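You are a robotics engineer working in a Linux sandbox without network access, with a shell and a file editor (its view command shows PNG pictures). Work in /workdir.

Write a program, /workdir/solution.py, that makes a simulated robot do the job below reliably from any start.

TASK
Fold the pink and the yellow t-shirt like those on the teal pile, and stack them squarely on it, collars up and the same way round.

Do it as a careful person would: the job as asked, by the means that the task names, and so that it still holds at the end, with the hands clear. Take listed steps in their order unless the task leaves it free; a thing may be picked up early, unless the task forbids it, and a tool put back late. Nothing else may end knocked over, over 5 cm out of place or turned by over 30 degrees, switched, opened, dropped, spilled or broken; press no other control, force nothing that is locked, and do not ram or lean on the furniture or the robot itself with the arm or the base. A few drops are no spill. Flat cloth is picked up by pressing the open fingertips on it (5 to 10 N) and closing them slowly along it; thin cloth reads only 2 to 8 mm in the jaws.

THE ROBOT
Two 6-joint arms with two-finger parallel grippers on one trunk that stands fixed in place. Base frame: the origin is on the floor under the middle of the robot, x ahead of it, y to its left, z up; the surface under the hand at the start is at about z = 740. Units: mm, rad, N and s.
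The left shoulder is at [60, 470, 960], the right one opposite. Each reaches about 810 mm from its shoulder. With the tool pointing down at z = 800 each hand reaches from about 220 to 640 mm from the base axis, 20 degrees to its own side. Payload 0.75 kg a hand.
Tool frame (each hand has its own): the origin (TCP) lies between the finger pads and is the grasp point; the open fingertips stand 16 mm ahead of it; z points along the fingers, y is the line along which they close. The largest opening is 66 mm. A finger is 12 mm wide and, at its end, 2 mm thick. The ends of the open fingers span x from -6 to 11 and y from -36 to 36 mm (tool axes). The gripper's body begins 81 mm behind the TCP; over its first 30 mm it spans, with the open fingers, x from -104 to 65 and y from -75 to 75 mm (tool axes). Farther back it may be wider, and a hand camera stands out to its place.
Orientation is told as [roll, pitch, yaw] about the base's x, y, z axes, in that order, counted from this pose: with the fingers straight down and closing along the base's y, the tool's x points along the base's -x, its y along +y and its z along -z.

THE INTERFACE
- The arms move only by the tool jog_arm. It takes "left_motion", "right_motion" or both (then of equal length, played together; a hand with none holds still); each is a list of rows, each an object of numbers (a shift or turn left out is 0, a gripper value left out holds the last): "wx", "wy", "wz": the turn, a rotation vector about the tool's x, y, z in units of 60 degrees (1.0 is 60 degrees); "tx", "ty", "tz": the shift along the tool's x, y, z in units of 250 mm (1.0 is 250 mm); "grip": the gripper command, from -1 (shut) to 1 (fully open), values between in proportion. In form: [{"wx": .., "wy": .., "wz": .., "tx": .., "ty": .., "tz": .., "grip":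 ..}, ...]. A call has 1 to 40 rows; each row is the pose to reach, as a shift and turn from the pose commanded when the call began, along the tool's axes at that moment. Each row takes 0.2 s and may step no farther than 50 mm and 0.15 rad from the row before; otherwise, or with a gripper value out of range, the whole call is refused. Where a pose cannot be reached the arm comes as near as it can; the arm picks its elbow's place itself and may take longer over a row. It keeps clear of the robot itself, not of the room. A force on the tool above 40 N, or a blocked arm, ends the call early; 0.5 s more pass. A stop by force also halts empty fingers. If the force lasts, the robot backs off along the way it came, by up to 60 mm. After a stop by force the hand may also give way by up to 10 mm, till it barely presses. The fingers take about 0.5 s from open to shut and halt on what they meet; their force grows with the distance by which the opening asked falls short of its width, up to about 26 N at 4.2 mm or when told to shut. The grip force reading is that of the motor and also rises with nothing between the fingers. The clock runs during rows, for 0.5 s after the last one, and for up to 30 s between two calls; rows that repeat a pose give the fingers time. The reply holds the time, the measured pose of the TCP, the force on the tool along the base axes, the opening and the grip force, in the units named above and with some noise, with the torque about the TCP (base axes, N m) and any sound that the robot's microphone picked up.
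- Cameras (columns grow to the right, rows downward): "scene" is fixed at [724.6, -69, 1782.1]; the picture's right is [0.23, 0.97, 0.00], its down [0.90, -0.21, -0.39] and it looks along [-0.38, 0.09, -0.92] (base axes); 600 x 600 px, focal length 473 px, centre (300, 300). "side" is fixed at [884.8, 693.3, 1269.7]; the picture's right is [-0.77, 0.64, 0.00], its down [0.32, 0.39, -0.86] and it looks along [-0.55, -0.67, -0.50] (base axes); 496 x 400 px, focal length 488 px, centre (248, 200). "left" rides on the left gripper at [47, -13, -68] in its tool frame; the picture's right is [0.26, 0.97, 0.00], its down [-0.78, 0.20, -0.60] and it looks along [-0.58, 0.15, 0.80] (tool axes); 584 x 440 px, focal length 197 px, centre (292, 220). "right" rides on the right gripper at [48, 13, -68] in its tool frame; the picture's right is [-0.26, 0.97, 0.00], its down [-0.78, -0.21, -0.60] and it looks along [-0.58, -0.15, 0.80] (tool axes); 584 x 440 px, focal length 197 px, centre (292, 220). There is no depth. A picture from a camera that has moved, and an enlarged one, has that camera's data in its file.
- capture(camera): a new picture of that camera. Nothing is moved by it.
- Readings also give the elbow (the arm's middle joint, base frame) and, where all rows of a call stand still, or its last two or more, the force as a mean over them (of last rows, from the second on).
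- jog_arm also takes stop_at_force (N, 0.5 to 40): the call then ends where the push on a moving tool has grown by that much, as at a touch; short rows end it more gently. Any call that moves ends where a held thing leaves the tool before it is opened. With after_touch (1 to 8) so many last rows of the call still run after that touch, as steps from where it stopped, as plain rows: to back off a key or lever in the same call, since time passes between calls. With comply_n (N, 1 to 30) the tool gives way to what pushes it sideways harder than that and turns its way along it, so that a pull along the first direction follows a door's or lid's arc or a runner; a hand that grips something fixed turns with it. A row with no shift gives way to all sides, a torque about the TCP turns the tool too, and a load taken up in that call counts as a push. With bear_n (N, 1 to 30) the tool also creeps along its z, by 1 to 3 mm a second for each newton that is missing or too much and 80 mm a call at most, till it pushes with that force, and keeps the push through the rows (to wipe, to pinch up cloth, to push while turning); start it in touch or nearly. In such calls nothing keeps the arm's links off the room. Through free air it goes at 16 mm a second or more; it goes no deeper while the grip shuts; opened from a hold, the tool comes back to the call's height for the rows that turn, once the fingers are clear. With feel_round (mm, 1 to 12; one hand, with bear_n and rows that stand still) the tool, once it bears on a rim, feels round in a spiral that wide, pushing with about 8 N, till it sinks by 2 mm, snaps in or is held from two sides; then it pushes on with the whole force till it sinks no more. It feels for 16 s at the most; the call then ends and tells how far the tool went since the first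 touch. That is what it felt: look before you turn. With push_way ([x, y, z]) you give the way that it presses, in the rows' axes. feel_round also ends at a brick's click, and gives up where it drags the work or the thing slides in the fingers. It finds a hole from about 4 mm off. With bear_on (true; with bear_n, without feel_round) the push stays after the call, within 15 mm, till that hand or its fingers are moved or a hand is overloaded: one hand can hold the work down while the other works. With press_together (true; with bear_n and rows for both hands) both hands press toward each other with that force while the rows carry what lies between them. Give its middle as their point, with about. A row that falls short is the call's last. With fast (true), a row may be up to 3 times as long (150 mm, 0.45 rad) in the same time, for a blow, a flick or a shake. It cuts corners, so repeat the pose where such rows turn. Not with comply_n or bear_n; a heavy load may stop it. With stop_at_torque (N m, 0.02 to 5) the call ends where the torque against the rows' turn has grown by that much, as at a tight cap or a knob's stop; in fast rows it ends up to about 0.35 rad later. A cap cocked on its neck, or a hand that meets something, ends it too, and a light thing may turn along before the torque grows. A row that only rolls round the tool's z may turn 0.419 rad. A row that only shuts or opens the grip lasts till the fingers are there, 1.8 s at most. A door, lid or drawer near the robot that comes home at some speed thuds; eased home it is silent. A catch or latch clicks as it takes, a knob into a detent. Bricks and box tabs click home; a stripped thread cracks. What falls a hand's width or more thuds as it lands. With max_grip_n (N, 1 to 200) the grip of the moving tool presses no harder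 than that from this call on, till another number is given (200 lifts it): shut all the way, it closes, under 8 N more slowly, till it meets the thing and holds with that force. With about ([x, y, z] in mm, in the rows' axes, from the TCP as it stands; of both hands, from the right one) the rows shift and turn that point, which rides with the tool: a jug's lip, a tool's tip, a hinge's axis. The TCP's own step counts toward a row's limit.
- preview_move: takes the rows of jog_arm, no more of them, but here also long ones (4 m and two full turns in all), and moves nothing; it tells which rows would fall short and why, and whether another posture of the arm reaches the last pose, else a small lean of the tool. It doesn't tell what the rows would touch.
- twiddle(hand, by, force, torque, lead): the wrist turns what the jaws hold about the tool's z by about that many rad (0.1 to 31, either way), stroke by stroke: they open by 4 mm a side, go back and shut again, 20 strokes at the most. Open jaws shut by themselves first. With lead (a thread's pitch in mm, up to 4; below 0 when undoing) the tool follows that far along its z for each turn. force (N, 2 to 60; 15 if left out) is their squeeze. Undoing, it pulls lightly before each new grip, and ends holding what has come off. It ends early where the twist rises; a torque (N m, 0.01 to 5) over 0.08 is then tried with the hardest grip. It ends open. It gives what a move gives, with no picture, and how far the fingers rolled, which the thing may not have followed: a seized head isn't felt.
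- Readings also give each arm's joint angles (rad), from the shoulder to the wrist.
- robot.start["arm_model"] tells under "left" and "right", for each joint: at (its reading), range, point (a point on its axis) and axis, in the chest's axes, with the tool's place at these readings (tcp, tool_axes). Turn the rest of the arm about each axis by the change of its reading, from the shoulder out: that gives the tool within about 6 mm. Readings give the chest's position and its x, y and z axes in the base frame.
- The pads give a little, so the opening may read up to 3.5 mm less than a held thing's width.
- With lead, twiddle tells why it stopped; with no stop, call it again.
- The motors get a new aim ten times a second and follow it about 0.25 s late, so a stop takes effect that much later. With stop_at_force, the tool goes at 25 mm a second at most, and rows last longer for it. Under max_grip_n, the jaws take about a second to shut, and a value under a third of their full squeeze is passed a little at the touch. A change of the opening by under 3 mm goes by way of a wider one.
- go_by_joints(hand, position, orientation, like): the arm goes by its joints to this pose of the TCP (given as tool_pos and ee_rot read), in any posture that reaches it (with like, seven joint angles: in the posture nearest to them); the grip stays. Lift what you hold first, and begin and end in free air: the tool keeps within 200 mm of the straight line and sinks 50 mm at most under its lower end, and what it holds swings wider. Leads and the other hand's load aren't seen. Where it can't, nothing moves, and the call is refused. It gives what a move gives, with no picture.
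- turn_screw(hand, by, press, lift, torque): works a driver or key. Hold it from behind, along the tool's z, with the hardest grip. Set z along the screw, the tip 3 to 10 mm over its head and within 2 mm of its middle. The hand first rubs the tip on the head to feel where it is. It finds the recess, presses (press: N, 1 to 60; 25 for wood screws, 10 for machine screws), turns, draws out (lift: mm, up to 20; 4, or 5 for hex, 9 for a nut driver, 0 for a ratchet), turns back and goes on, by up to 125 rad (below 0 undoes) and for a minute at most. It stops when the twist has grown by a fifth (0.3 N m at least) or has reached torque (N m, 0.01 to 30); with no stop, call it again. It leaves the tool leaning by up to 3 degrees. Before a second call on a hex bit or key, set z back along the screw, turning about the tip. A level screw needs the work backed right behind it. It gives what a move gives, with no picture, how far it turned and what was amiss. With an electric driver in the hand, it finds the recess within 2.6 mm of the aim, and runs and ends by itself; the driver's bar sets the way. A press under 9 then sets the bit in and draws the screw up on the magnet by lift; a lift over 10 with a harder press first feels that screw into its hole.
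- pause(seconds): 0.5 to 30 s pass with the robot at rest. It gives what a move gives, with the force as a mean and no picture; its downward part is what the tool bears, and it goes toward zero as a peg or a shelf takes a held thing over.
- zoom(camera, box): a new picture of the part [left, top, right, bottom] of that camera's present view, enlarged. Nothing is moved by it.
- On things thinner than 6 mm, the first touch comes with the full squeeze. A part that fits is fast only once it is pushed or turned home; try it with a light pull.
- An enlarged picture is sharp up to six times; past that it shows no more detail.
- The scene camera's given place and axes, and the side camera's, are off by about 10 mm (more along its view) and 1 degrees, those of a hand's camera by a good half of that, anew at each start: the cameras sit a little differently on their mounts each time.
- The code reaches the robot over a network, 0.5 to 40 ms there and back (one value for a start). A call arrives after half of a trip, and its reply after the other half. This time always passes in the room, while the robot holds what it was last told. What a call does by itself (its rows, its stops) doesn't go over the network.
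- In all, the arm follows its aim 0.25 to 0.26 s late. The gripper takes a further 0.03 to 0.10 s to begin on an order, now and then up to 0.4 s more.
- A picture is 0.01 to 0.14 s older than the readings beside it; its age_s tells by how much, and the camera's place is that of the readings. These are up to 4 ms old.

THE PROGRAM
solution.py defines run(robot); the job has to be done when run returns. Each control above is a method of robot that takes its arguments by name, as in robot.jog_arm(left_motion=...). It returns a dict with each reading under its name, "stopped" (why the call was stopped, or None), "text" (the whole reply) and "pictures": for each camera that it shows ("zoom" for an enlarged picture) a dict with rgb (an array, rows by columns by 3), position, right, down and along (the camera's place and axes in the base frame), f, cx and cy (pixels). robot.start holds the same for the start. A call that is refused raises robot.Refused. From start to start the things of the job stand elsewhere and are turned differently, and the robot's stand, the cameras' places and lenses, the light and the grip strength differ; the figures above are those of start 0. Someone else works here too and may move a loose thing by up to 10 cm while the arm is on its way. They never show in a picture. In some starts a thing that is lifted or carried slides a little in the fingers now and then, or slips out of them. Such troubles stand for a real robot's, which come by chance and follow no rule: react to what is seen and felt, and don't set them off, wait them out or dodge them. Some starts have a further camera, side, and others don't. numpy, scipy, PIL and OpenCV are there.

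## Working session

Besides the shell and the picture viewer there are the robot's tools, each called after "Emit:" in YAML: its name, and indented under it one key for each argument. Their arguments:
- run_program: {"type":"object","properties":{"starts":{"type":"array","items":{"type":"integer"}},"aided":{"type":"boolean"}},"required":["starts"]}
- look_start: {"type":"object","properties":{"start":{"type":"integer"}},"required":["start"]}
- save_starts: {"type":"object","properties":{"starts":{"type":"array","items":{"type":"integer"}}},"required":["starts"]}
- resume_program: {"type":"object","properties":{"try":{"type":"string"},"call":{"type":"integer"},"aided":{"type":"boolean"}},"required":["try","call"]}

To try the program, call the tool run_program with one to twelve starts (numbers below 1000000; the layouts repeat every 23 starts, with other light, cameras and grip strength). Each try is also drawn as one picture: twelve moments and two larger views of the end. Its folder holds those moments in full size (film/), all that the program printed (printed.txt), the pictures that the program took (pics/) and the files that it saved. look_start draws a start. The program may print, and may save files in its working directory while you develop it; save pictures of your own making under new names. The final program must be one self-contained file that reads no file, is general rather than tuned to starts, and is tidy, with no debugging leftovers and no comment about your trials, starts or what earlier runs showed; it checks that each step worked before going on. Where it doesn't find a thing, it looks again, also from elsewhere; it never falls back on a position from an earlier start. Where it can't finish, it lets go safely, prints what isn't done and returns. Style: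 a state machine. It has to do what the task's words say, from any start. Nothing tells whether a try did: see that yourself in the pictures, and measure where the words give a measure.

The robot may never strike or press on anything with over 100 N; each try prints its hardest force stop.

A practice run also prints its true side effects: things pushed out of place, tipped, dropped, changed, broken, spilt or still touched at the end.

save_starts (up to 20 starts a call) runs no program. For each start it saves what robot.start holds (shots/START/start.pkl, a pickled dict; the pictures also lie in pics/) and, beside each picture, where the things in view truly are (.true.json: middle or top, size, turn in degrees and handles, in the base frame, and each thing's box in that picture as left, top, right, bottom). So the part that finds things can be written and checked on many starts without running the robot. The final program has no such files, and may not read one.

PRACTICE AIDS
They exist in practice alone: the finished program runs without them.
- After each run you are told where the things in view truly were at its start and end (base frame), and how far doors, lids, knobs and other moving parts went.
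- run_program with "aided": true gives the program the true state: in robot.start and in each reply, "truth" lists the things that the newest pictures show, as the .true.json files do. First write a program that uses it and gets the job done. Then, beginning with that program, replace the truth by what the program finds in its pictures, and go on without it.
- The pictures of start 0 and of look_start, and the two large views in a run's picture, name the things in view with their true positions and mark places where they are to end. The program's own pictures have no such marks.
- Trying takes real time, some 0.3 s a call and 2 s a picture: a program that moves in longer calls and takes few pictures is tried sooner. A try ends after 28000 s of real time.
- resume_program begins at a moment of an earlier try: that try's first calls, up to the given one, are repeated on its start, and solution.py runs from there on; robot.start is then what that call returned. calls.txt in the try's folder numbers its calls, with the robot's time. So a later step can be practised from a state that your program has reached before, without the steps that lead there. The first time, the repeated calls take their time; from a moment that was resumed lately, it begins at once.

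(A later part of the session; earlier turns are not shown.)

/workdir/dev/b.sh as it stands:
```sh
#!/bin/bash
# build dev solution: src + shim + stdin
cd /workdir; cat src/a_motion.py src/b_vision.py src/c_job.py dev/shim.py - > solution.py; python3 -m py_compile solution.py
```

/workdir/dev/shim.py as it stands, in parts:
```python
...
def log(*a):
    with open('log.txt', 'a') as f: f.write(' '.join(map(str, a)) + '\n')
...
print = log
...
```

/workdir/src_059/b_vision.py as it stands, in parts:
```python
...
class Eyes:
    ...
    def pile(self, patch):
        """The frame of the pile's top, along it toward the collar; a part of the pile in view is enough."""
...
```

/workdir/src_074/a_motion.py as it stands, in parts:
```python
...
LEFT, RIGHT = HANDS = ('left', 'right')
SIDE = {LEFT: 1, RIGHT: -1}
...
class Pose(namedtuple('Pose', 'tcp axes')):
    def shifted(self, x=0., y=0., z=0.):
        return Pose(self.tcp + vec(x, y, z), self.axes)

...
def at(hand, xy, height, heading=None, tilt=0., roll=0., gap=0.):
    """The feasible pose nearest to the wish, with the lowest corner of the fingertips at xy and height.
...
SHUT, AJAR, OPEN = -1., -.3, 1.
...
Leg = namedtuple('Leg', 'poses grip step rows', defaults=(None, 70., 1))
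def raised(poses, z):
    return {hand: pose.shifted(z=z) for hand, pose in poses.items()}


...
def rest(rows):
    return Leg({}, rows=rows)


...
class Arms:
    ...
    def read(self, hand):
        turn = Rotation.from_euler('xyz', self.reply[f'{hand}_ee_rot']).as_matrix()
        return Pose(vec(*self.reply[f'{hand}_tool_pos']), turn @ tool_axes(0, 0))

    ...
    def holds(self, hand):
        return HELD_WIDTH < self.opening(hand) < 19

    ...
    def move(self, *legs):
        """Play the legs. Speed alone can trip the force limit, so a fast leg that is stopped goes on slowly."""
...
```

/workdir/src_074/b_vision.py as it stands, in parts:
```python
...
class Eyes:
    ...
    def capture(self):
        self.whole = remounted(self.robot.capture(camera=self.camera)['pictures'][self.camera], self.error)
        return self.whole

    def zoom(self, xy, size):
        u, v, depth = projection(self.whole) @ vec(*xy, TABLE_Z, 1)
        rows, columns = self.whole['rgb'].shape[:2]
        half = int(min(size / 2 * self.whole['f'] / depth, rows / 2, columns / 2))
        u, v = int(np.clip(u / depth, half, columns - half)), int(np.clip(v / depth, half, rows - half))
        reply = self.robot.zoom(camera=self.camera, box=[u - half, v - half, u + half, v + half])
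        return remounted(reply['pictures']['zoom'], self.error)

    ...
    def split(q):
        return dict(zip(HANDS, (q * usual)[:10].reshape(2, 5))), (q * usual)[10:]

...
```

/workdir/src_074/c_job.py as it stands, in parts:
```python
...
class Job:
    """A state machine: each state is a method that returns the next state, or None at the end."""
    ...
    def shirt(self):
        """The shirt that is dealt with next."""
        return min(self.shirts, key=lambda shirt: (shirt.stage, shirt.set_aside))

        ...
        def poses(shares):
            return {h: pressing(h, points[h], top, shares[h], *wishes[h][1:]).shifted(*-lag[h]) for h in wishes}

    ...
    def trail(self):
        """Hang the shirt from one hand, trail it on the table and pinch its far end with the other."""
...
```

View /workdir/view/t.png

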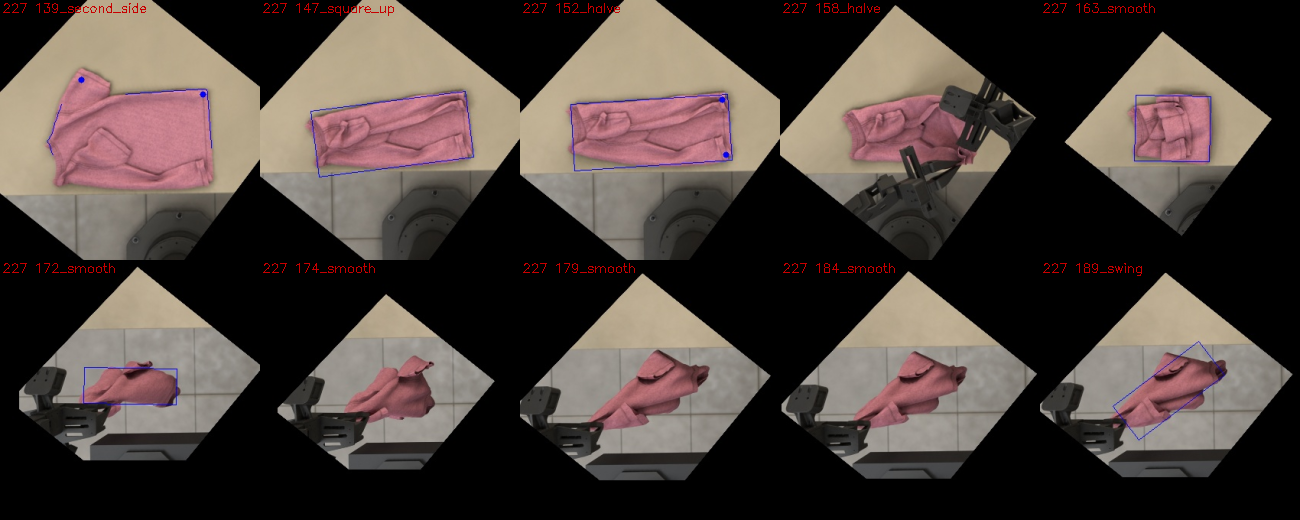

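```bash
cd /workdir && grep -l 'clings' runs/*/log.txt; ls runs/074_start227/film | head -30 | tr '\n' ' '; ls runs/074_start227/pics | sed -n '/^16[0-9]/,/^18/p' | tr '\n' ' '; tail -25 runs/074_start227/log.txt | grep -v 'mv#' | tail -8; grep -n 'limit' runs/074_start227/log.txt | cut -c1-200; grep -n 'limit' -B3 runs/074_start229/log.txt runs/074_start213/log.txt | sed -E 's/ +/ /g' | cut -c1-200
```

```text
runs/071_start190/log.txt
00_0s.png 01_30s.png 02_56s.png 03_92s.png 04_135s.png 05_173s.png 06_213s.png 07_222s.png 08_230s.png 09_242s.png 10_257s.png 11_272s.png 161_scene.json 161_scene.png 166_scene.json 166_scene.png 167_zoom.json 167_zoom.png 169_scene.json 169_scene.png 171_scene.json 171_scene.png 172_zoom.json 172_zoom.png 174_scene.json 174_scene.png 177_scene.json 177_scene.png 178_zoom.json 178_zoom.png 182_scene.json pick: no part of the shirt is seen in reach
STATE plan call 233 t 271.8
STATE pick call 233 t 271.8
STATE plan call 233 t 271.8
STATE report call 233 t 271.8
not done: the pink shirt is not folded and stacked
not done: the yellow shirt is not folded and stacked
END 271.8
56:  mv#65 t57.0 l:[726. 389.   4.] e[0. 0. 0.] Fz1 w45.6 r:[ 200. -756.  281.] e[0. 0. 0.] Fz2 w66.0 stopped in row 4 (left hand): the force on the tool passed its limit at 40 N (the readings are fro
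runs/074_start229/log.txt-272- fit [446. -4.] 92 100/100 A134 p0.00 -156 -153 -156
runs/074_start229/log.txt-273- pinch {'left': array([590., 214.]), 'right': array([ 585., -161.])}
runs/074_start229/log.txt-274- mv#276 t353.6 l:[583. 197. 52.] e[ 0. -3. 8.] Fz6 w37.9 r:[ 593. -157. 49.] e[7. 1. 6.] Fz3 w37.9 
runs/074_start229/log.txt:275: mv#278 t355.1 l:[603. 194. 52.] e[0. 0. 0.] Fz1 w38.1 r:[ 585. -153. 4.] e[0. 0. 0.] Fz-1 w3.0 stopped in row 4 (left hand): the force on the tool passed its limit at 48
```

```bash
cd /workdir && python3 - <<'EOF'
import cv2,numpy as np
d='runs/074_start227/'
ims=[cv2.imread(d+f) for f in ('film/06_213s.png','film/07_222s.png','film/11_272s.png')]
print([i.shape for i in ims])
ims=[cv2.resize(i,None,fx=480/i.shape[0],fy=480/i.shape[0]) for i in ims+[cv2.imread(d+'pics/178_zoom.png')]]
cv2.imwrite('view/t.png',np.hstack(ims))
EOF
grep -B12 -A8 'clings' runs/071_start190/log.txt | sed -E 's/([0-9])\.([] ,])/\1\2/g; s/ +/ /g; s/\[ /[/g; s/mv#([0-9]+) t\S+/\1/' | cut -c1-130 | head -40
```

```text
[(400, 640, 3), (400, 640, 3), (400, 640, 3)]
 241 l:[552 156 49] e[-1 -2 5] Fz3 w37.9 r:[408 -156 50] e[0 3 6] Fz2 w37.9 
 243 l:[556 154 3] e[8 -10 23] Fz15 w3.6 r:[411 -153 3] e[7 11 18] Fz17 w3.4 
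STATE stretch call 243 t 299.6
 244 l:[495 164 356] e[2 -1 -10] Fz2 w3.5 r:[487 -164 356] e[-5 1 -10] Fz-5 w2.8 
 245 l:[491 187 359] e[-1 -7 -7] Fz3 w3.6 r:[488 -187 361] e[-4 8 -5] Fz3 w2.8 
 246 l:[487 202 361] e[-5 -15 -6] Fz3 w3.4 r:[486 -202 362] e[-6 15 -5] Fz3 w2.8 
STATE spread call 246 t 303.8 span 404
 247 l:[305 208 18] e[5 -3 6] Fz4 w3.5 r:[305 -167 17] e[5 4 5] Fz5 w2.7 
 fit [377 -1] -122 78/96 A99 p0.25 -56 -106 -3
 250 l:[299 213 107] e[-1 2 -7] Fz-5 w0.3 r:[299 -174 107] e[-1 -3 -6] Fz-6 w2.2 
 251 l:[300 212 107] e[-0 1 -6] Fz-4 w0.3 r:[300 -173 107] e[1 -2 -7] Fz-0 w1.1 
 252 l:[300 212 108] e[0 1 -5] Fz-4 w0.3 r:[301 -172 106] e[1 -1 -7] Fz-0 w1.1 
spread: the cloth clings to the fingers
STATE trail call 252 t 317.2
 253 l:[328 478 238] e[-2 -2 -7] Fz-5 w32.8 r:[301 -173 171] e[1 -2 -9] Fz-4 w1.0 
 254 l:[329 478 240] e[-1 -2 -5] Fz-3 w32.8 r:[379 -449 42] e[3 5 4] Fz4 w1.1 
 pinch {'left': array([338, -18])}
 257 l:[339 -28 47] e[1 -0 4] Fz2 w38.0 r:[379 -449 41] e[3 5 3] Fz3 w1.1 
 258 l:[336 -33 2] e[3 -12 19] Fz14 w3.3 r:[379 -449 41] e[3 5 3] Fz3 w1.1 
STATE stretch call 258 t 329.4
 259 l:[493 146 358] e[1 -1 -8] Fz3 w3.1 r:[485 -149 362] e[-7 -2 -5] Fz-4 w1.1 
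 260 l:[492 173 358] e[-0 -5 -8] Fz3 w3.1 r:[490 -174 359] e[-2 4 -8] Fz2 w1.1 
 261 l:[492 199 359] e[0 -5 -7] Fz3 w3.1 r:[491 -199 360] e[-1 5 -6] Fz4 w1.1 
 262 l:[492 223 361] e[-0 -6 -6] Fz2 w3.1 r:[491 -222 361] e[-1 7 -5] Fz4 w1.1 
 263 l:[489 240 360] e[-3 -13 -7] Fz4 w3.1 r:[488 -241 363] e[-4 12 -4] Fz2 w1.1 
STATE spread call 263 t 336.0 span 481
 264 l:[307 225 16] e[7 -5 4] Fz3 w3.1 r:[305 -226 17] e[5 3 5] Fz4 w1.1 
 fit [263 -77] 54 74/0 A54 p0.00 111 41 -79
 267 l:[306 225 15] e[6 -4 3] Fz3 w3.1 r:[299 -231 109] e[-1 -1 -4] Fz-6 w1.1 
 268 l:[305 225 15] e[5 -4 3] Fz4 w3.1 r:[296 -232 109] e[-4 -2 -4] Fz1 w1.1 
 269 l:[305 225 15] e[5 -4 3] Fz3 w3.1 r:[297 -230 107] e[-2 -1 -6] Fz-1 w1.1 
spread: the cloth clings to the fingers
 270 l:[297 232 172] e[-3 3 -8] Fz-6 w3.1 r:[298 -230 173] e[-1 -0 -7] Fz-5 w1.0 
 271 l:[352 111 38] e[7 1 8] Fz4 w2.7 r:[347 -109 34] e[2 1 4] Fz2 w1.1 
 272 l:[344 114 121] e[-0 4 -10] Fz-5 w0.3 r:[342 -113 120] e[-3 -3 -11] Fz-6 w2.2 
 273 l:[345 114 122] e[0 3 -9] Fz-4 w0.3 r:[345 -111 122] e[0 -1 -9] Fz-4 w2.2 
 274 l:[345 113 123] e[-0 3 -8] Fz-5 w0.3 r:[345 -111 122] e[0 -1 -9] Fz-5 w2.2 
put_down: the cloth clings to the fingers
 275 l:[332 478 243] e[2 -1 -2] Fz1 w33.3 r:[345 -112 171] e[0 -2 -9] Fz-6 w2.2 
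 276 l:[331 479 243] e[1 -1 -2] Fz0 w33.3 r:[344 -3 30] e[-1 -3 0] Fz2 w2.2 
```

View /workdir/view/t.png

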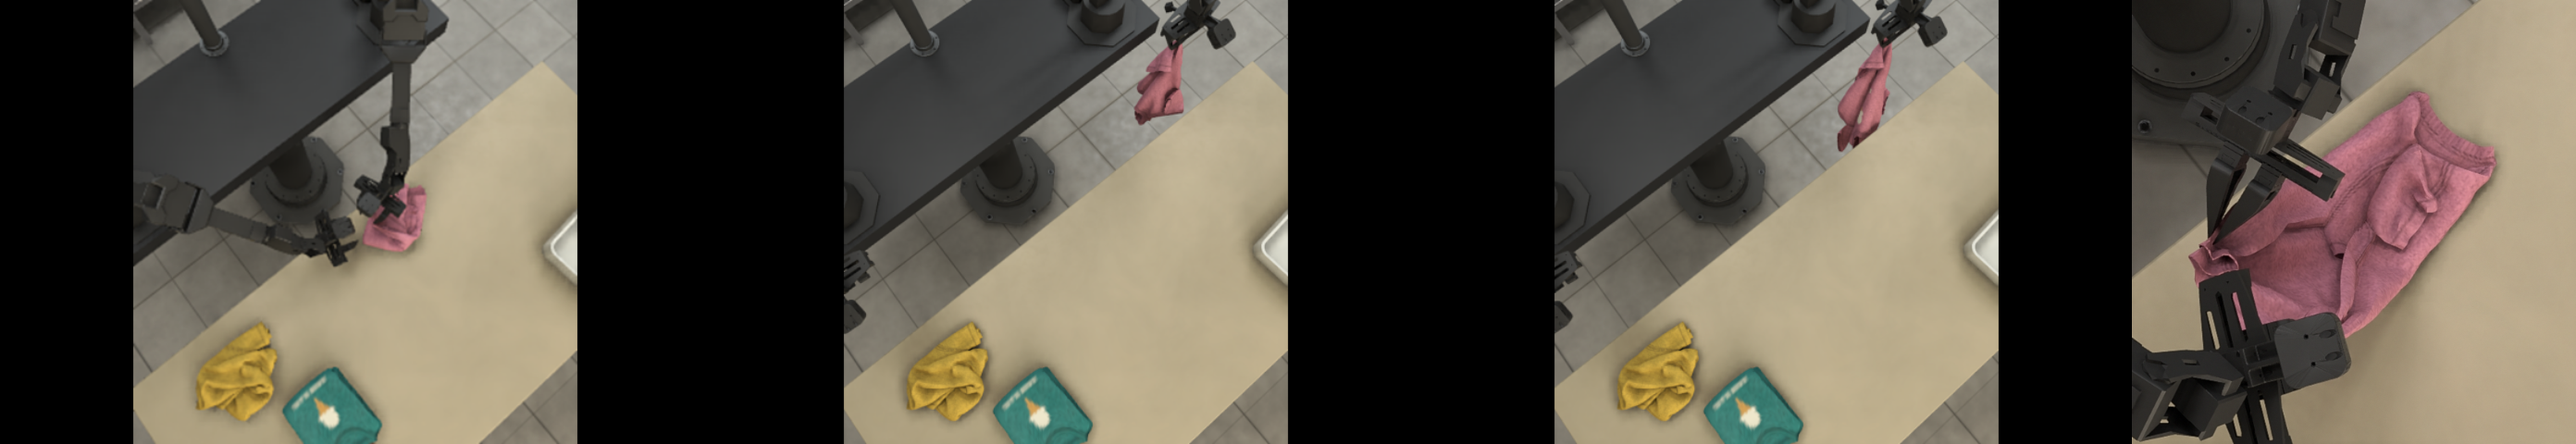

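```bash
cd /workdir && sed -n '168,174p' runs/074_start227/calls.txt | cut -c1-100; cat > dev/h_x.py <<'EOF'
def wrist(job, hand, name):
    r=job.arms.robot; im=r.capture(camera=hand)['pictures'][hand]['rgb']; cv2.imwrite(f'w_{name}.jpg', im[...,::-1])
def test(self):
    arms=self.arms
    wrist(self, LEFT, 0)
    arms.move(Leg({LEFT: arms.aim[LEFT].shifted(z=1)}, SHUT)); wrist(self, LEFT, 1)
    _h=Arms.holds; Arms.holds=lambda s,h: h==LEFT or _h(s,h)
    self.shirt.visits['trail']=0
    self.trail(); Arms.holds=_h; wrist(self, LEFT, 2)
    def both(asked, **k): return Leg({h: at(h, (self.near / 2 + 350, SIDE[h] * asked / 2), 360, -60 * SIDE[h], 70) for h in HANDS}, **k)
    arms.move(Leg(raised(arms.aim, 90)), both(400)); arms.move(Leg({LEFT: arms.aim[LEFT].shifted(z=1)}, OPEN)); wrist(self, LEFT, 3)
    for asked in 480, 540, 600, 660, 720, 800:
        arms.move(both(asked, step=30)); log(arms.reply['left_contact_force'], arms.reply['right_contact_force'])
    wrist(self, LEFT, 4)
    arms.move(Leg({LEFT: arms.aim[LEFT].shifted(z=1)}, SHUT)); wrist(self, LEFT, 5)
Job.test=test
def SETUP(job): return 'test'
EOF
dev/b.sh < dev/h_x.py
```

```text
168 213.3 s jog_arm
169 215.8 s jog_arm
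170 217.4 s jog_arm
171 217.4 s capture
172 217.5 s zoom
173 217.6 s capture
174 217.7 s zoom
```

Emit:
resume_program:
  try: "074_start227"
  call: 172

```text
start 227: the program ran to its end; ended at 315 s after 78 calls; force stops 1, the hardest at 40 N; side effects: pink shirt is still touched; picture: runs/075_start227/film.png
truly, at the start (base frame, mm): pink t-shirt middle [625.0, 449.0, 766.0], its own corners (two of the hem, then the upper outer ends) [[644.0, 444.0, 741.0], [605.0, 498.0, 741.0], [581.0, 533.0, 745.0], [697.0, 380.0, 741.0]], the middle of its top edge [616.0, 563.0, 741.0], 24% lying open; yellow t-shirt middle [601.0, -428.0, 766.0], its own corners (two of the hem, then the upper outer ends) [[586.0, -416.0, 741.0], [599.0, -482.0, 741.0], [608.0, -523.0, 745.0], [563.0, -337.0, 741.0]], the middle of its top edge [563.0, -537.0, 741.0], 24% lying open
truly, at the end (base frame, mm): pink t-shirt middle [565.0, -380.0, 879.0], its own corners (two of the hem, then the upper outer ends) [[491.0, -298.0, 754.0], [518.0, -382.0, 769.0], [588.0, -442.0, 1045.0], [527.0, -412.0, 743.0]], the middle of its top edge [590.0, -456.0, 958.0], 16% lying open; yellow t-shirt middle [599.0, -519.0, 760.0], its own corners (two of the hem, then the upper outer ends) [[571.0, -501.0, 742.0], [600.0, -574.0, 741.0], [609.0, -615.0, 746.0], [568.0, -410.0, 741.0]], the middle of its top edge [566.0, -627.0, 742.0], 25% lying open; folded teal t-shirt middle [845.0, -394.0, 771.0], turned -89.0 degrees
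```

```bash
cd /workdir && cat > dev/c.sh <<'EOF'
#!/bin/bash
sed -E 's/([0-9])\.([] ,])/\1\2/g; s/ +/ /g; s/\[ /[/g; s/mv#([0-9]+) t\S+/\1/' | cut -c1-${1:-130}
EOF
chmod +x dev/c.sh; head -30 runs/075_start227/log.txt | dev/c.sh; grep -c . runs/075_start227/log.txt; grep STATE runs/075_start227/log.txt | tr '\n' ';' | cut -c1-400; python3 - <<'EOF'
import cv2,numpy as np,glob
ims=[cv2.imread(f) for f in sorted(glob.glob('runs/075_start227/w_*.jpg'))]
ims+=[ims[0]*0]*(-len(ims)%3)
cv2.imwrite('view/t.png',cv2.resize(np.vstack([np.hstack(ims[i:i+3]) for i in range(0,len(ims),3)]),None,fx=.75,fy=.75))
EOF
```

```text
STATE test call 174 t 0
 176 l:[326 478 240] e[-4 -2 -6] Fz0 w1.3 r:[327 -476 239] e[-3 4 -6] Fz-5 w42.9 
STATE trail call 177 t 220.1
 178 l:[326 478 240] e[-4 -2 -6] Fz-0 w1.3 r:[328 -476 241] e[-2 3 -4] Fz-3 w32.7 
 179 l:[579 410 35] e[-5 -4 -3] Fz2 w1.3 r:[328 -477 241] e[-1 3 -4] Fz-2 w32.7 
 pinch {'right': array([510, 10])}
 182 l:[580 411 34] e[-3 -4 -4] Fz1 w1.3 r:[523 22 52] e[3 -1 5] Fz3 w37.7 
 183 l:[580 410 34] e[-3 -4 -4] Fz2 w1.3 r:[518 29 5] e[7 13 26] Fz12 w3.3 
 185 l:[575 198 350] e[-0 1 -17] Fz-5 w1.3 r:[576 -196 351] e[1 1 -17] Fz-4 w3.3 
 186 l:[575 197 353] e[0 -0 -16] Fz-5 w66.3 r:[576 -196 352] e[1 2 -15] Fz-4 w3.3 
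 188 l:[573 226 358] e[-2 -11 -10] Fz1 w65.8 r:[574 -227 358] e[-1 10 -10] Fz0 w3.3 
[13.8, -4.5, 0.8] [13.3, 5.6, 0.3]
 189 l:[567 242 360] e[-8 -26 -8] Fz2 w65.4 r:[569 -243 359] e[-6 24 -9] Fz1 w3.3 
[12.9, -9.3, 1.8] [12.9, 8.5, 1.3]
 190 l:[561 253 361] e[-13 -44 -7] Fz0 w65.2 r:[563 -257 359] e[-11 40 -9] Fz0 w3.3 
[11.4, -14.1, 0.4] [11.0, 13.2, 0.3]
 191 l:[553 262 362] e[-21 -65 -6] Fz-2 w65.0 r:[557 -268 361] e[-17 58 -7] Fz-2 w3.3 
[4.8, -18.8, -1.7] [3.7, 18.2, -1.7]
 192 l:[535 240 366] e[0 0 0] Fz1 w65.6 r:[544 -256 364] e[0 0 0] Fz3 w3.3 stopped in row 1 (left hand): the arm was blocked; the 
test: a move ended early: stopped in row 1 (left hand): the arm was blocked; the commanded pose is now the measured one
 194 l:[363 375 270] e[0 0 0] Fz-4 w31.3 r:[464 -108 364] e[0 0 0] Fz-12 w3.3 stopped in row 11 (right hand): the arm was blocked;
put_down: a move ended early: stopped in row 11 (right hand): the arm was blocked; the commanded pose is now the measured one
 196 l:[337 448 250] e[7 -31 5] Fz6 w30.7 r:[441 -68 365] e[-28 33 -1] Fz-7 w3.7 
 197 l:[334 464 246] e[4 -15 1] Fz-1 w31.1 r:[516 26 49] e[-9 19 16] Fz4 w3.4 
 198 l:[332 477 246] e[2 -3 1] Fz2 w33.0 r:[544 -16 118] e[20 -23 -16] Fz-4 w0.0 
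 199 l:[332 477 246] e[2 -3 1] Fz1 w33.0 r:[333 -487 247] e[3 -7 2] Fz2 w0.0 
STATE test call 199 t 253.0
 202 l:[332 477 245] e[2 -3 -1] Fz1 w1.2 r:[330 -481 245] e[0 -1 0] Fz4 w0.0 
STATE trail call 203 t 255.1
 204 l:[331 477 245] e[1 -2 -1] Fz2 w1.2 r:[331 -480 245] e[1 -1 -0] Fz3 w33.0 
78
STATE test call 174 t 0;STATE trail call 177 t 220.1;STATE test call 199 t 253.0;STATE trail call 203 t 255.1;STATE test call 227 t 291.7;STATE trail call 231 t 293.3;
```

View /workdir/view/t.png

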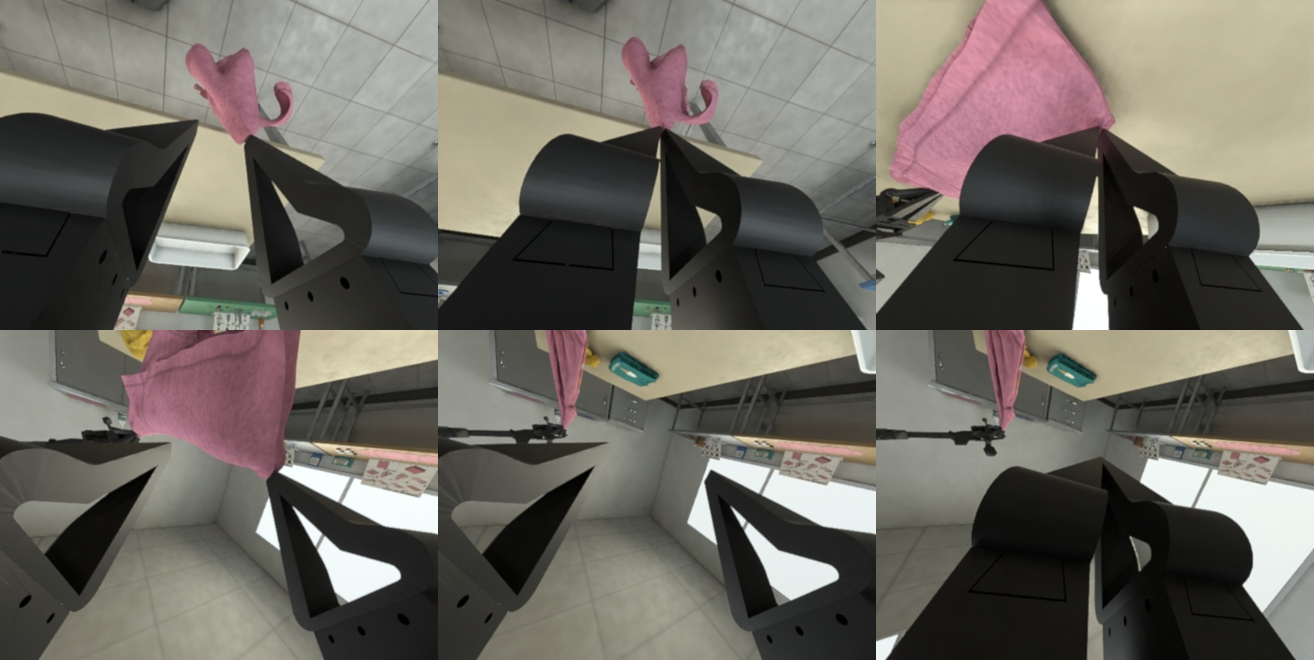

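```bash
cd /workdir && tail -n +31 runs/075_start227/log.txt | dev/c.sh 120
```

```text
 205 l:[580 411 36] e[-4 -3 -2] Fz3 w1.3 r:[330 -480 244] e[0 0 -1] Fz3 w33.0 
 pinch {'right': array([618, 10])}
 208 l:[580 411 35] e[-3 -3 -3] Fz3 w1.3 r:[604 17 47] e[-2 -3 -2] Fz3 w38.1 
 209 l:[581 411 35] e[-3 -3 -3] Fz2 w1.3 r:[605 29 10] e[6 12 23] Fz6 w0.1 
 210 l:[581 411 36] e[-2 -3 -2] Fz3 w1.3 r:[601 27 10] e[11 13 34] Fz13 w0.7 
 211 l:[581 411 36] e[-2 -3 -2] Fz3 w1.3 r:[594 38 10] e[9 18 36] Fz11 w3.3 
 213 l:[575 199 350] e[0 2 -18] Fz-6 w1.3 r:[578 -198 351] e[3 -0 -17] Fz-5 w2.9 
 214 l:[576 199 353] e[1 2 -16] Fz-4 w66.0 r:[577 -197 352] e[2 1 -16] Fz-5 w2.9 
 216 l:[572 226 359] e[-3 -12 -9] Fz1 w65.6 r:[573 -225 358] e[-2 13 -10] Fz1 w2.9 
[13.8, -5.5, 1.0] [13.9, 5.2, 1.1]
 217 l:[566 239 360] e[-8 -28 -8] Fz1 w65.6 r:[568 -242 359] e[-7 25 -9] Fz1 w2.9 
[13.3, -9.2, 0.7] [13.7, 9.6, 0.6]
 218 l:[559 250 361] e[-15 -47 -7] Fz1 w65.3 r:[562 -254 359] e[-12 42 -9] Fz1 w2.9 
[13.2, -15.5, 0.7] [13.2, 14.9, 0.8]
 219 l:[551 259 362] e[-22 -68 -6] Fz-1 w64.8 r:[556 -265 361] e[-18 62 -7] Fz-1 w2.7 
[3.1, -19.6, -1.1] [7.2, 19.5, -0.8]
 220 l:[542 243 364] e[0 0 0] Fz-2 w65.6 r:[547 -250 362] e[0 0 0] Fz-1 w2.7 stopped in row 1 (left hand): the arm was b
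test: a move ended early: stopped in row 1 (left hand): the arm was blocked; the commanded pose is now the measured one
 222 l:[352 395 263] e[0 0 0] Fz-2 w31.5 r:[463 -96 364] e[0 0 0] Fz-13 w2.3 stopped in row 11 (right hand): the arm was
put_down: a move ended early: stopped in row 11 (right hand): the arm was blocked; the commanded pose is now the measure
 224 l:[336 453 245] e[6 -26 0] Fz5 w31.2 r:[449 -65 357] e[-20 26 -9] Fz-4 w2.7 
 225 l:[334 465 243] e[4 -14 -2] Fz-1 w31.4 r:[517 21 47] e[-7 14 14] Fz4 w2.5 
 226 l:[332 477 242] e[2 -2 -3] Fz1 w32.9 r:[547 -17 121] e[22 -24 -13] Fz-3 w0.0 
 227 l:[332 477 242] e[2 -2 -3] Fz0 w32.9 r:[334 -488 246] e[4 -8 1] Fz3 w0.0 
STATE test call 227 t 291.7
 230 l:[331 478 242] e[1 -2 -4] Fz0 w1.7 r:[331 -481 244] e[1 -1 -1] Fz3 w0.0 
STATE trail call 231 t 293.3
 232 l:[330 478 242] e[1 -2 -4] Fz0 w1.7 r:[331 -480 244] e[1 -1 -1] Fz2 w33.4 
 233 l:[579 409 36] e[-4 -5 -2] Fz2 w1.2 r:[330 -480 243] e[0 -0 -2] Fz1 w33.4 
 pinch {'right': array([608, 14])}
 236 l:[580 410 36] e[-4 -5 -2] Fz3 w1.2 r:[599 26 45] e[0 -1 -4] Fz4 w38.2 
 237 l:[580 409 36] e[-3 -5 -2] Fz3 w1.2 r:[598 32 11] e[7 11 25] Fz9 w4.1 
 239 l:[575 199 350] e[-0 1 -17] Fz-5 w1.2 r:[576 -197 350] e[1 1 -17] Fz-5 w4.0 
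 240 l:[575 198 354] e[0 0 -15] Fz-4 w66.1 r:[575 -196 351] e[-0 1 -16] Fz-6 w4.0 
 242 l:[571 221 359] e[-4 -16 -9] Fz0 w65.6 r:[571 -223 359] e[-4 15 -9] Fz1 w4.0 
[12.5, -6.3, 0.5] [13.2, 6.5, 0.8]
 243 l:[564 233 360] e[-11 -34 -8] Fz0 w65.3 r:[565 -238 360] e[-9 29 -8] Fz0 w4.0 
[12.3, -11.6, 0.2] [12.9, 10.5, 0.2]
 244 l:[557 244 361] e[-17 -53 -7] Fz-0 w64.6 r:[560 -251 361] e[-14 46 -7] Fz1 w3.9 
[10.3, -16.4, -0.2] [12.4, 15.9, 1.0]
 245 l:[580 332 360] e[4 4 -8] Fz1 w65.6 r:[579 -333 359] e[4 -5 -9] Fz-0 w3.8 
[9.0, 1.1, 0.8] [6.9, -0.5, -0.3]
 246 l:[576 358 361] e[0 0 -7] Fz-5 w65.6 r:[575 -357 360] e[-0 0 -8] Fz-3 w3.8 
[-6.7, -0.5, -4.8] [-8.4, 2.1, -2.9]
 247 l:[574 397 364] e[-2 -0 -4] Fz-3 w65.6 r:[574 -396 363] e[-1 2 -5] Fz-3 w3.8 
[-11.9, -4.9, -3.4] [-10.9, 2.8, -3.0]
 249 l:[574 397 364] e[-2 -0 -5] Fz-3 w0.0 r:[574 -396 363] e[-1 2 -5] Fz-3 w3.8 
END 315.2
```

```bash
cd /workdir && cat > dev/h_x.py <<'EOF'
def wrist(job, hand, name):
    r=job.arms.robot; im=r.zoom(camera=hand, box=[200,90,440,270])['pictures']['zoom']['rgb']; cv2.imwrite(f'w_{name}.jpg', cv2.resize(im[...,::-1],(400,300)))
def test(self):
  try:
    arms=self.arms; h=LEFT
    arms.move(Leg({h: at(h,(450,350),530)}, SHUT), Leg({h: at(h,(620,150),500)}))
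    for i,(tilt,roll) in enumerate([(90,90),(90,-90),(119,0),(119,160)]):
        p=at(h,(640,150),470,None,tilt,roll)
        arms.move(Leg({h:p}), Leg({h:p.shifted(z=1)},OPEN), *[Leg({h:p.shifted(z=z)},step=140) for z in (60,-40,60,-40,0)], rest(2)); wrist(self,h,i)
        p=at(h,(620,150),470)
        arms.move(Leg({h:p}), Leg({h:p.shifted(z=1)},SHUT))
        if not arms.holds(h): return
    self.shirt.visits['trail']=0
    self.trail()
    for i,roll in enumerate([0,90,-90,160]):
        def both(asked, **k): return Leg({g: at(g, (self.near / 2 + 350, SIDE[g] * asked / 2), 360, *((0,0,roll) if g==h else (-60 * SIDE[g], 70))) for g in HANDS}, **k)
        arms.move(Leg(raised(arms.aim, 60)), both(400), Leg({h: both(400).poses[h].shifted(z=1)}, OPEN), both(600,step=30)); wrist(self, h, 4+i)
        arms.move(both(450), both(451, grip=SHUT))
        if not arms.holds(h): return
  except Mishap as m: log(m)
Job.test=test
def SETUP(job): return 'test'
EOF
dev/b.sh < dev/h_x.py
```

```text
(no output)
```

Emit:
resume_program:
  try: "074_start227"
  call: 172

```text
start 227: the program ran to its end; ended at 268 s after 27 calls; force stops 0; side effects: pink shirt is still touched; picture: runs/076_start227/film.png
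truly, at the start (base frame, mm): pink t-shirt middle [625.0, 449.0, 766.0], its own corners (two of the hem, then the upper outer ends) [[644.0, 444.0, 741.0], [605.0, 498.0, 741.0], [581.0, 533.0, 745.0], [697.0, 380.0, 741.0]], the middle of its top edge [616.0, 563.0, 741.0], 24% lying open; yellow t-shirt middle [601.0, -428.0, 766.0], its own corners (two of the hem, then the upper outer ends) [[586.0, -416.0, 741.0], [599.0, -482.0, 741.0], [608.0, -523.0, 745.0], [563.0, -337.0, 741.0]], the middle of its top edge [563.0, -537.0, 741.0], 24% lying open
truly, at the end (base frame, mm): pink t-shirt middle [572.0, -227.0, 864.0], its own corners (two of the hem, then the upper outer ends) [[465.0, -163.0, 748.0], [545.0, -255.0, 778.0], [560.0, -247.0, 1104.0], [557.0, -189.0, 741.0]], the middle of its top edge [601.0, -299.0, 897.0], 15% lying open; yellow t-shirt middle [599.0, -518.0, 760.0], its own corners (two of the hem, then the upper outer ends) [[571.0, -501.0, 742.0], [600.0, -574.0, 741.0], [609.0, -615.0, 746.0], [562.0, -411.0, 741.0]], the middle of its top edge [566.0, -627.0, 742.0], 25% lying open
```

```bash
cd /workdir && cat > dev/w.py <<'EOF'
import cv2,numpy as np,glob,sys
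ims=[cv2.imread(f) for f in sorted(glob.glob(sys.argv[1]+'/w_*.jpg'))]
ims+=[ims[0]*0]*(-len(ims)%4)
cv2.imwrite('/workdir/view/t.png',cv2.resize(np.vstack([np.hstack(ims[i:i+4]) for i in range(0,len(ims),4)]),None,fx=.75,fy=.75))
EOF
cat runs/076_start227/log.txt | dev/c.sh 100; python3 dev/w.py runs/076_start227
```

```text
STATE test call 176 t 0
 177 l:[625 151 501] e[1 3 -6] Fz-13 w0.9 r:[327 -476 239] e[-3 3 -6] Fz-4 w42.9 
 178 l:[643 149 446] e[3 -1 -23] Fz-4 w65.9 r:[328 -477 240] e[-2 3 -5] Fz-4 w42.9 
 180 l:[625 149 474] e[1 2 -4] Fz-8 w1.6 r:[328 -477 240] e[-2 3 -5] Fz-4 w42.9 
 181 l:[644 147 446] e[4 -3 -23] Fz-6 w65.8 r:[328 -476 241] e[-2 3 -4] Fz-4 w42.9 
 183 l:[624 147 473] e[-0 -1 -5] Fz-5 w1.8 r:[328 -477 241] e[-2 3 -4] Fz-2 w42.9 
 184 l:[640 151 467] e[2 -1 -11] Fz-3 w65.8 r:[328 -477 241] e[-2 3 -4] Fz-2 w42.9 
 186 l:[626 149 473] e[1 1 -5] Fz-6 w1.8 r:[328 -477 241] e[-2 3 -4] Fz-2 w42.9 
 187 l:[639 151 467] e[2 2 -10] Fz-4 w66.1 r:[328 -477 242] e[-1 3 -3] Fz-2 w42.9 
 189 l:[628 147 466] e[4 -1 -12] Fz-8 w1.1 r:[329 -477 242] e[-1 3 -3] Fz-1 w42.9 
STATE trail call 189 t 246.9
 190 l:[633 144 472] e[5 -1 -14] Fz8 w1.1 r:[330 -477 242] e[-0 3 -3] Fz0 w32.7 
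 191 l:[581 409 36] e[-2 -5 -2] Fz2 w1.1 r:[330 -477 242] e[-0 3 -3] Fz-0 w32.7 
 pinch {'right': array([518, 6])}
 194 l:[582 409 36] e[-1 -5 -2] Fz2 w1.1 r:[526 23 48] e[3 -2 2] Fz3 w37.9 
 195 l:[583 409 36] e[-1 -5 -2] Fz2 w1.1 r:[519 32 6] e[7 13 23] Fz10 w3.4 
 196 l:[567 242 349] e[-15 -57 -14] Fz-3 w64.2 r:[560 -251 359] e[-14 46 -9] Fz1 w3.4 
 198 l:[579 220 362] e[-3 -5 -1] Fz-11 w3.0 r:[573 -220 364] e[-3 3 -4] Fz-4 w3.6 
 199 l:[578 301 349] e[4 1 -11] Fz3 w66.0 r:[579 -301 358] e[4 -3 -10] Fz-0 w3.6 
 201 l:[574 225 358] e[-0 -1 -2] Fz-5 w0.1 r:[574 -224 364] e[-1 -1 -4] Fz-4 w3.6 
END 267.6
```

```bash
cd /workdir && cat > dev/sk.py <<'EOF'
import sys,re,numpy as np
def nums(s): return [float(v) for v in re.findall(r'-?\d+\.?\d*',s)]
R=[]
for d in sys.argv[1:]:
    t=open(d+'/log.txt').read(); edge=float(re.search(r'edge (\d+)',t)[1]); pile=None; o=''
    for b in t.split('STATE ')[1:]:
        st=b.split()[0]; p=re.findall(r'  pile (.*)',b); bx=re.findall(r'box (.*?) ext',b)
        if p and st=='fetch_pile': pile=nums(p[-1])
        if st=='scoop' and bx: sc=nums(bx[0])
        if st=='lift': w=re.findall(r' w(\S+)',b)[-2:]
        if st=='inspect' and bx:
            i=nums(bx[0]); o+=f" | sc {sc[2]:3.0f} {sc[3]:.0f}x{sc[4]:.0f} d {i[0]-pile[0]:3.0f} {i[1]-pile[1]:3.0f} a {i[2]-pile[2]:3.0f} {i[3]:.0f}x{i[4]:.0f} c{re.search(r' c(\d+)',b[20:])[1]}"
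    if o: R.append((edge,f"{d[-3:]} e{edge:.0f} p{pile[2]:3.0f}"+o))
print(*[r for _,r in sorted(R)],sep='\n')
EOF
python3 dev/sk.py runs/071* runs/074*
```

```text
223 e196 p  3 | sc  -3 204x173 d  -3   0 a   3 194x197 c5 | sc   0 211x185 d  -6  -7 a   1 201x201 c3
217 e204 p  3 | sc  -7 213x182 d  -2   2 a   3 201x197 c6 | sc  -2 203x173 d  -5   1 a   7 196x176 c5
213 e210 p  3 | sc  -4 219x173 d   4   6 a  -1 201x184 c3 | sc  -4 223x182 d  -1  -9 a   7 211x187 c2
194 e212 p -3 | sc   1 215x180 d  -1  -2 a   5 204x189 c2 | sc  -3 205x190 d  -6   0 a   6 197x199 c10
215 e218 p  2 | sc  -1 214x183 d  10   4 a   1 192x215 c2 | sc   0 211x182 d   3   1 a   5 194x203 c6
229 e224 p  3 | sc  -0 210x187 d   6   5 a   5 201x208 c5 | sc  -4 209x194 d   4  -2 a   6 194x202 c2
218 e244 p -2 | sc   1 207x169 d   6  -7 a   6 184x164 c8 | sc   3 209x195 d   0  -3 a   2 202x203 c7
220 e244 p -1 | sc  -3 215x198 d  -3  -3 a  -0 203x218 c8 | sc  -5 207x174 d  -2  -2 a  -0 187x172 c3
196 e332 p  3 | sc  -0 213x176 d   1   2 a   7 197x197 c7 | sc  -3 207x173 d  -7  -4 a   5 197x176 c3
207 e334 p  1 | sc  -4 209x179 d   6  -4 a  -3 195x200 c10 | sc   1 205x181 d   4  -3 a   1 192x187 c2
191 e342 p -1 | sc  -1 218x175 d   2  -6 a  -1 212x198 c7 | sc   0 219x175 d  -3  -2 a  -2 206x181 c2
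205 e342 p  0 | sc  -5 214x178 d  -3   0 a   1 211x192 c9 | sc  20 192x194 d   7 -50 a  -0 173x212 c33
228 e342 p  4 | sc  -6 209x182 d   9  -9 a   3 197x213 c6 | sc  -0 209x178 d   0  -1 a   4 200x188 c1
203 e350 p -4 | sc  -3 213x172 d   3  -1 a   0 207x193 c7 | sc   2 205x181 d  -1  -7 a  -0 197x186 c4
225 e386 p  2 | sc  -4 211x165 d  -3   4 a   6 202x173 c12 | sc   3 200x179 d  -8  -3 a   0 194x182 c6
202 e394 p  0 | sc  -2 211x163 d   1  -5 a   4 209x177 c4 | sc  -4 208x178 d   0  -3 a   1 202x191 c0
234 e438 p -3 | sc  -4 206x171 d   9  -4 a   1 191x172 c13 | sc   1 205x183 d   5   9 a  -1 185x190 c8
211 e440 p -3 | sc  -4 210x162 d   2   5 a   6 203x188 c7 | sc  -7 208x164 d  -3   0 a   2 207x168 c8
233 e446 p  1 | sc  -2 214x161 d   4  -2 a  -2 203x182 c10 | sc  -1 211x170 d  -3   7 a  -2 189x166 c5
204 e448 p  0 | sc  -2 216x173 d  -7   4 a  -0 167x187 c38
210 e452 p -1 | sc   1 206x169 d   4  11 a   7 178x189 c29
```

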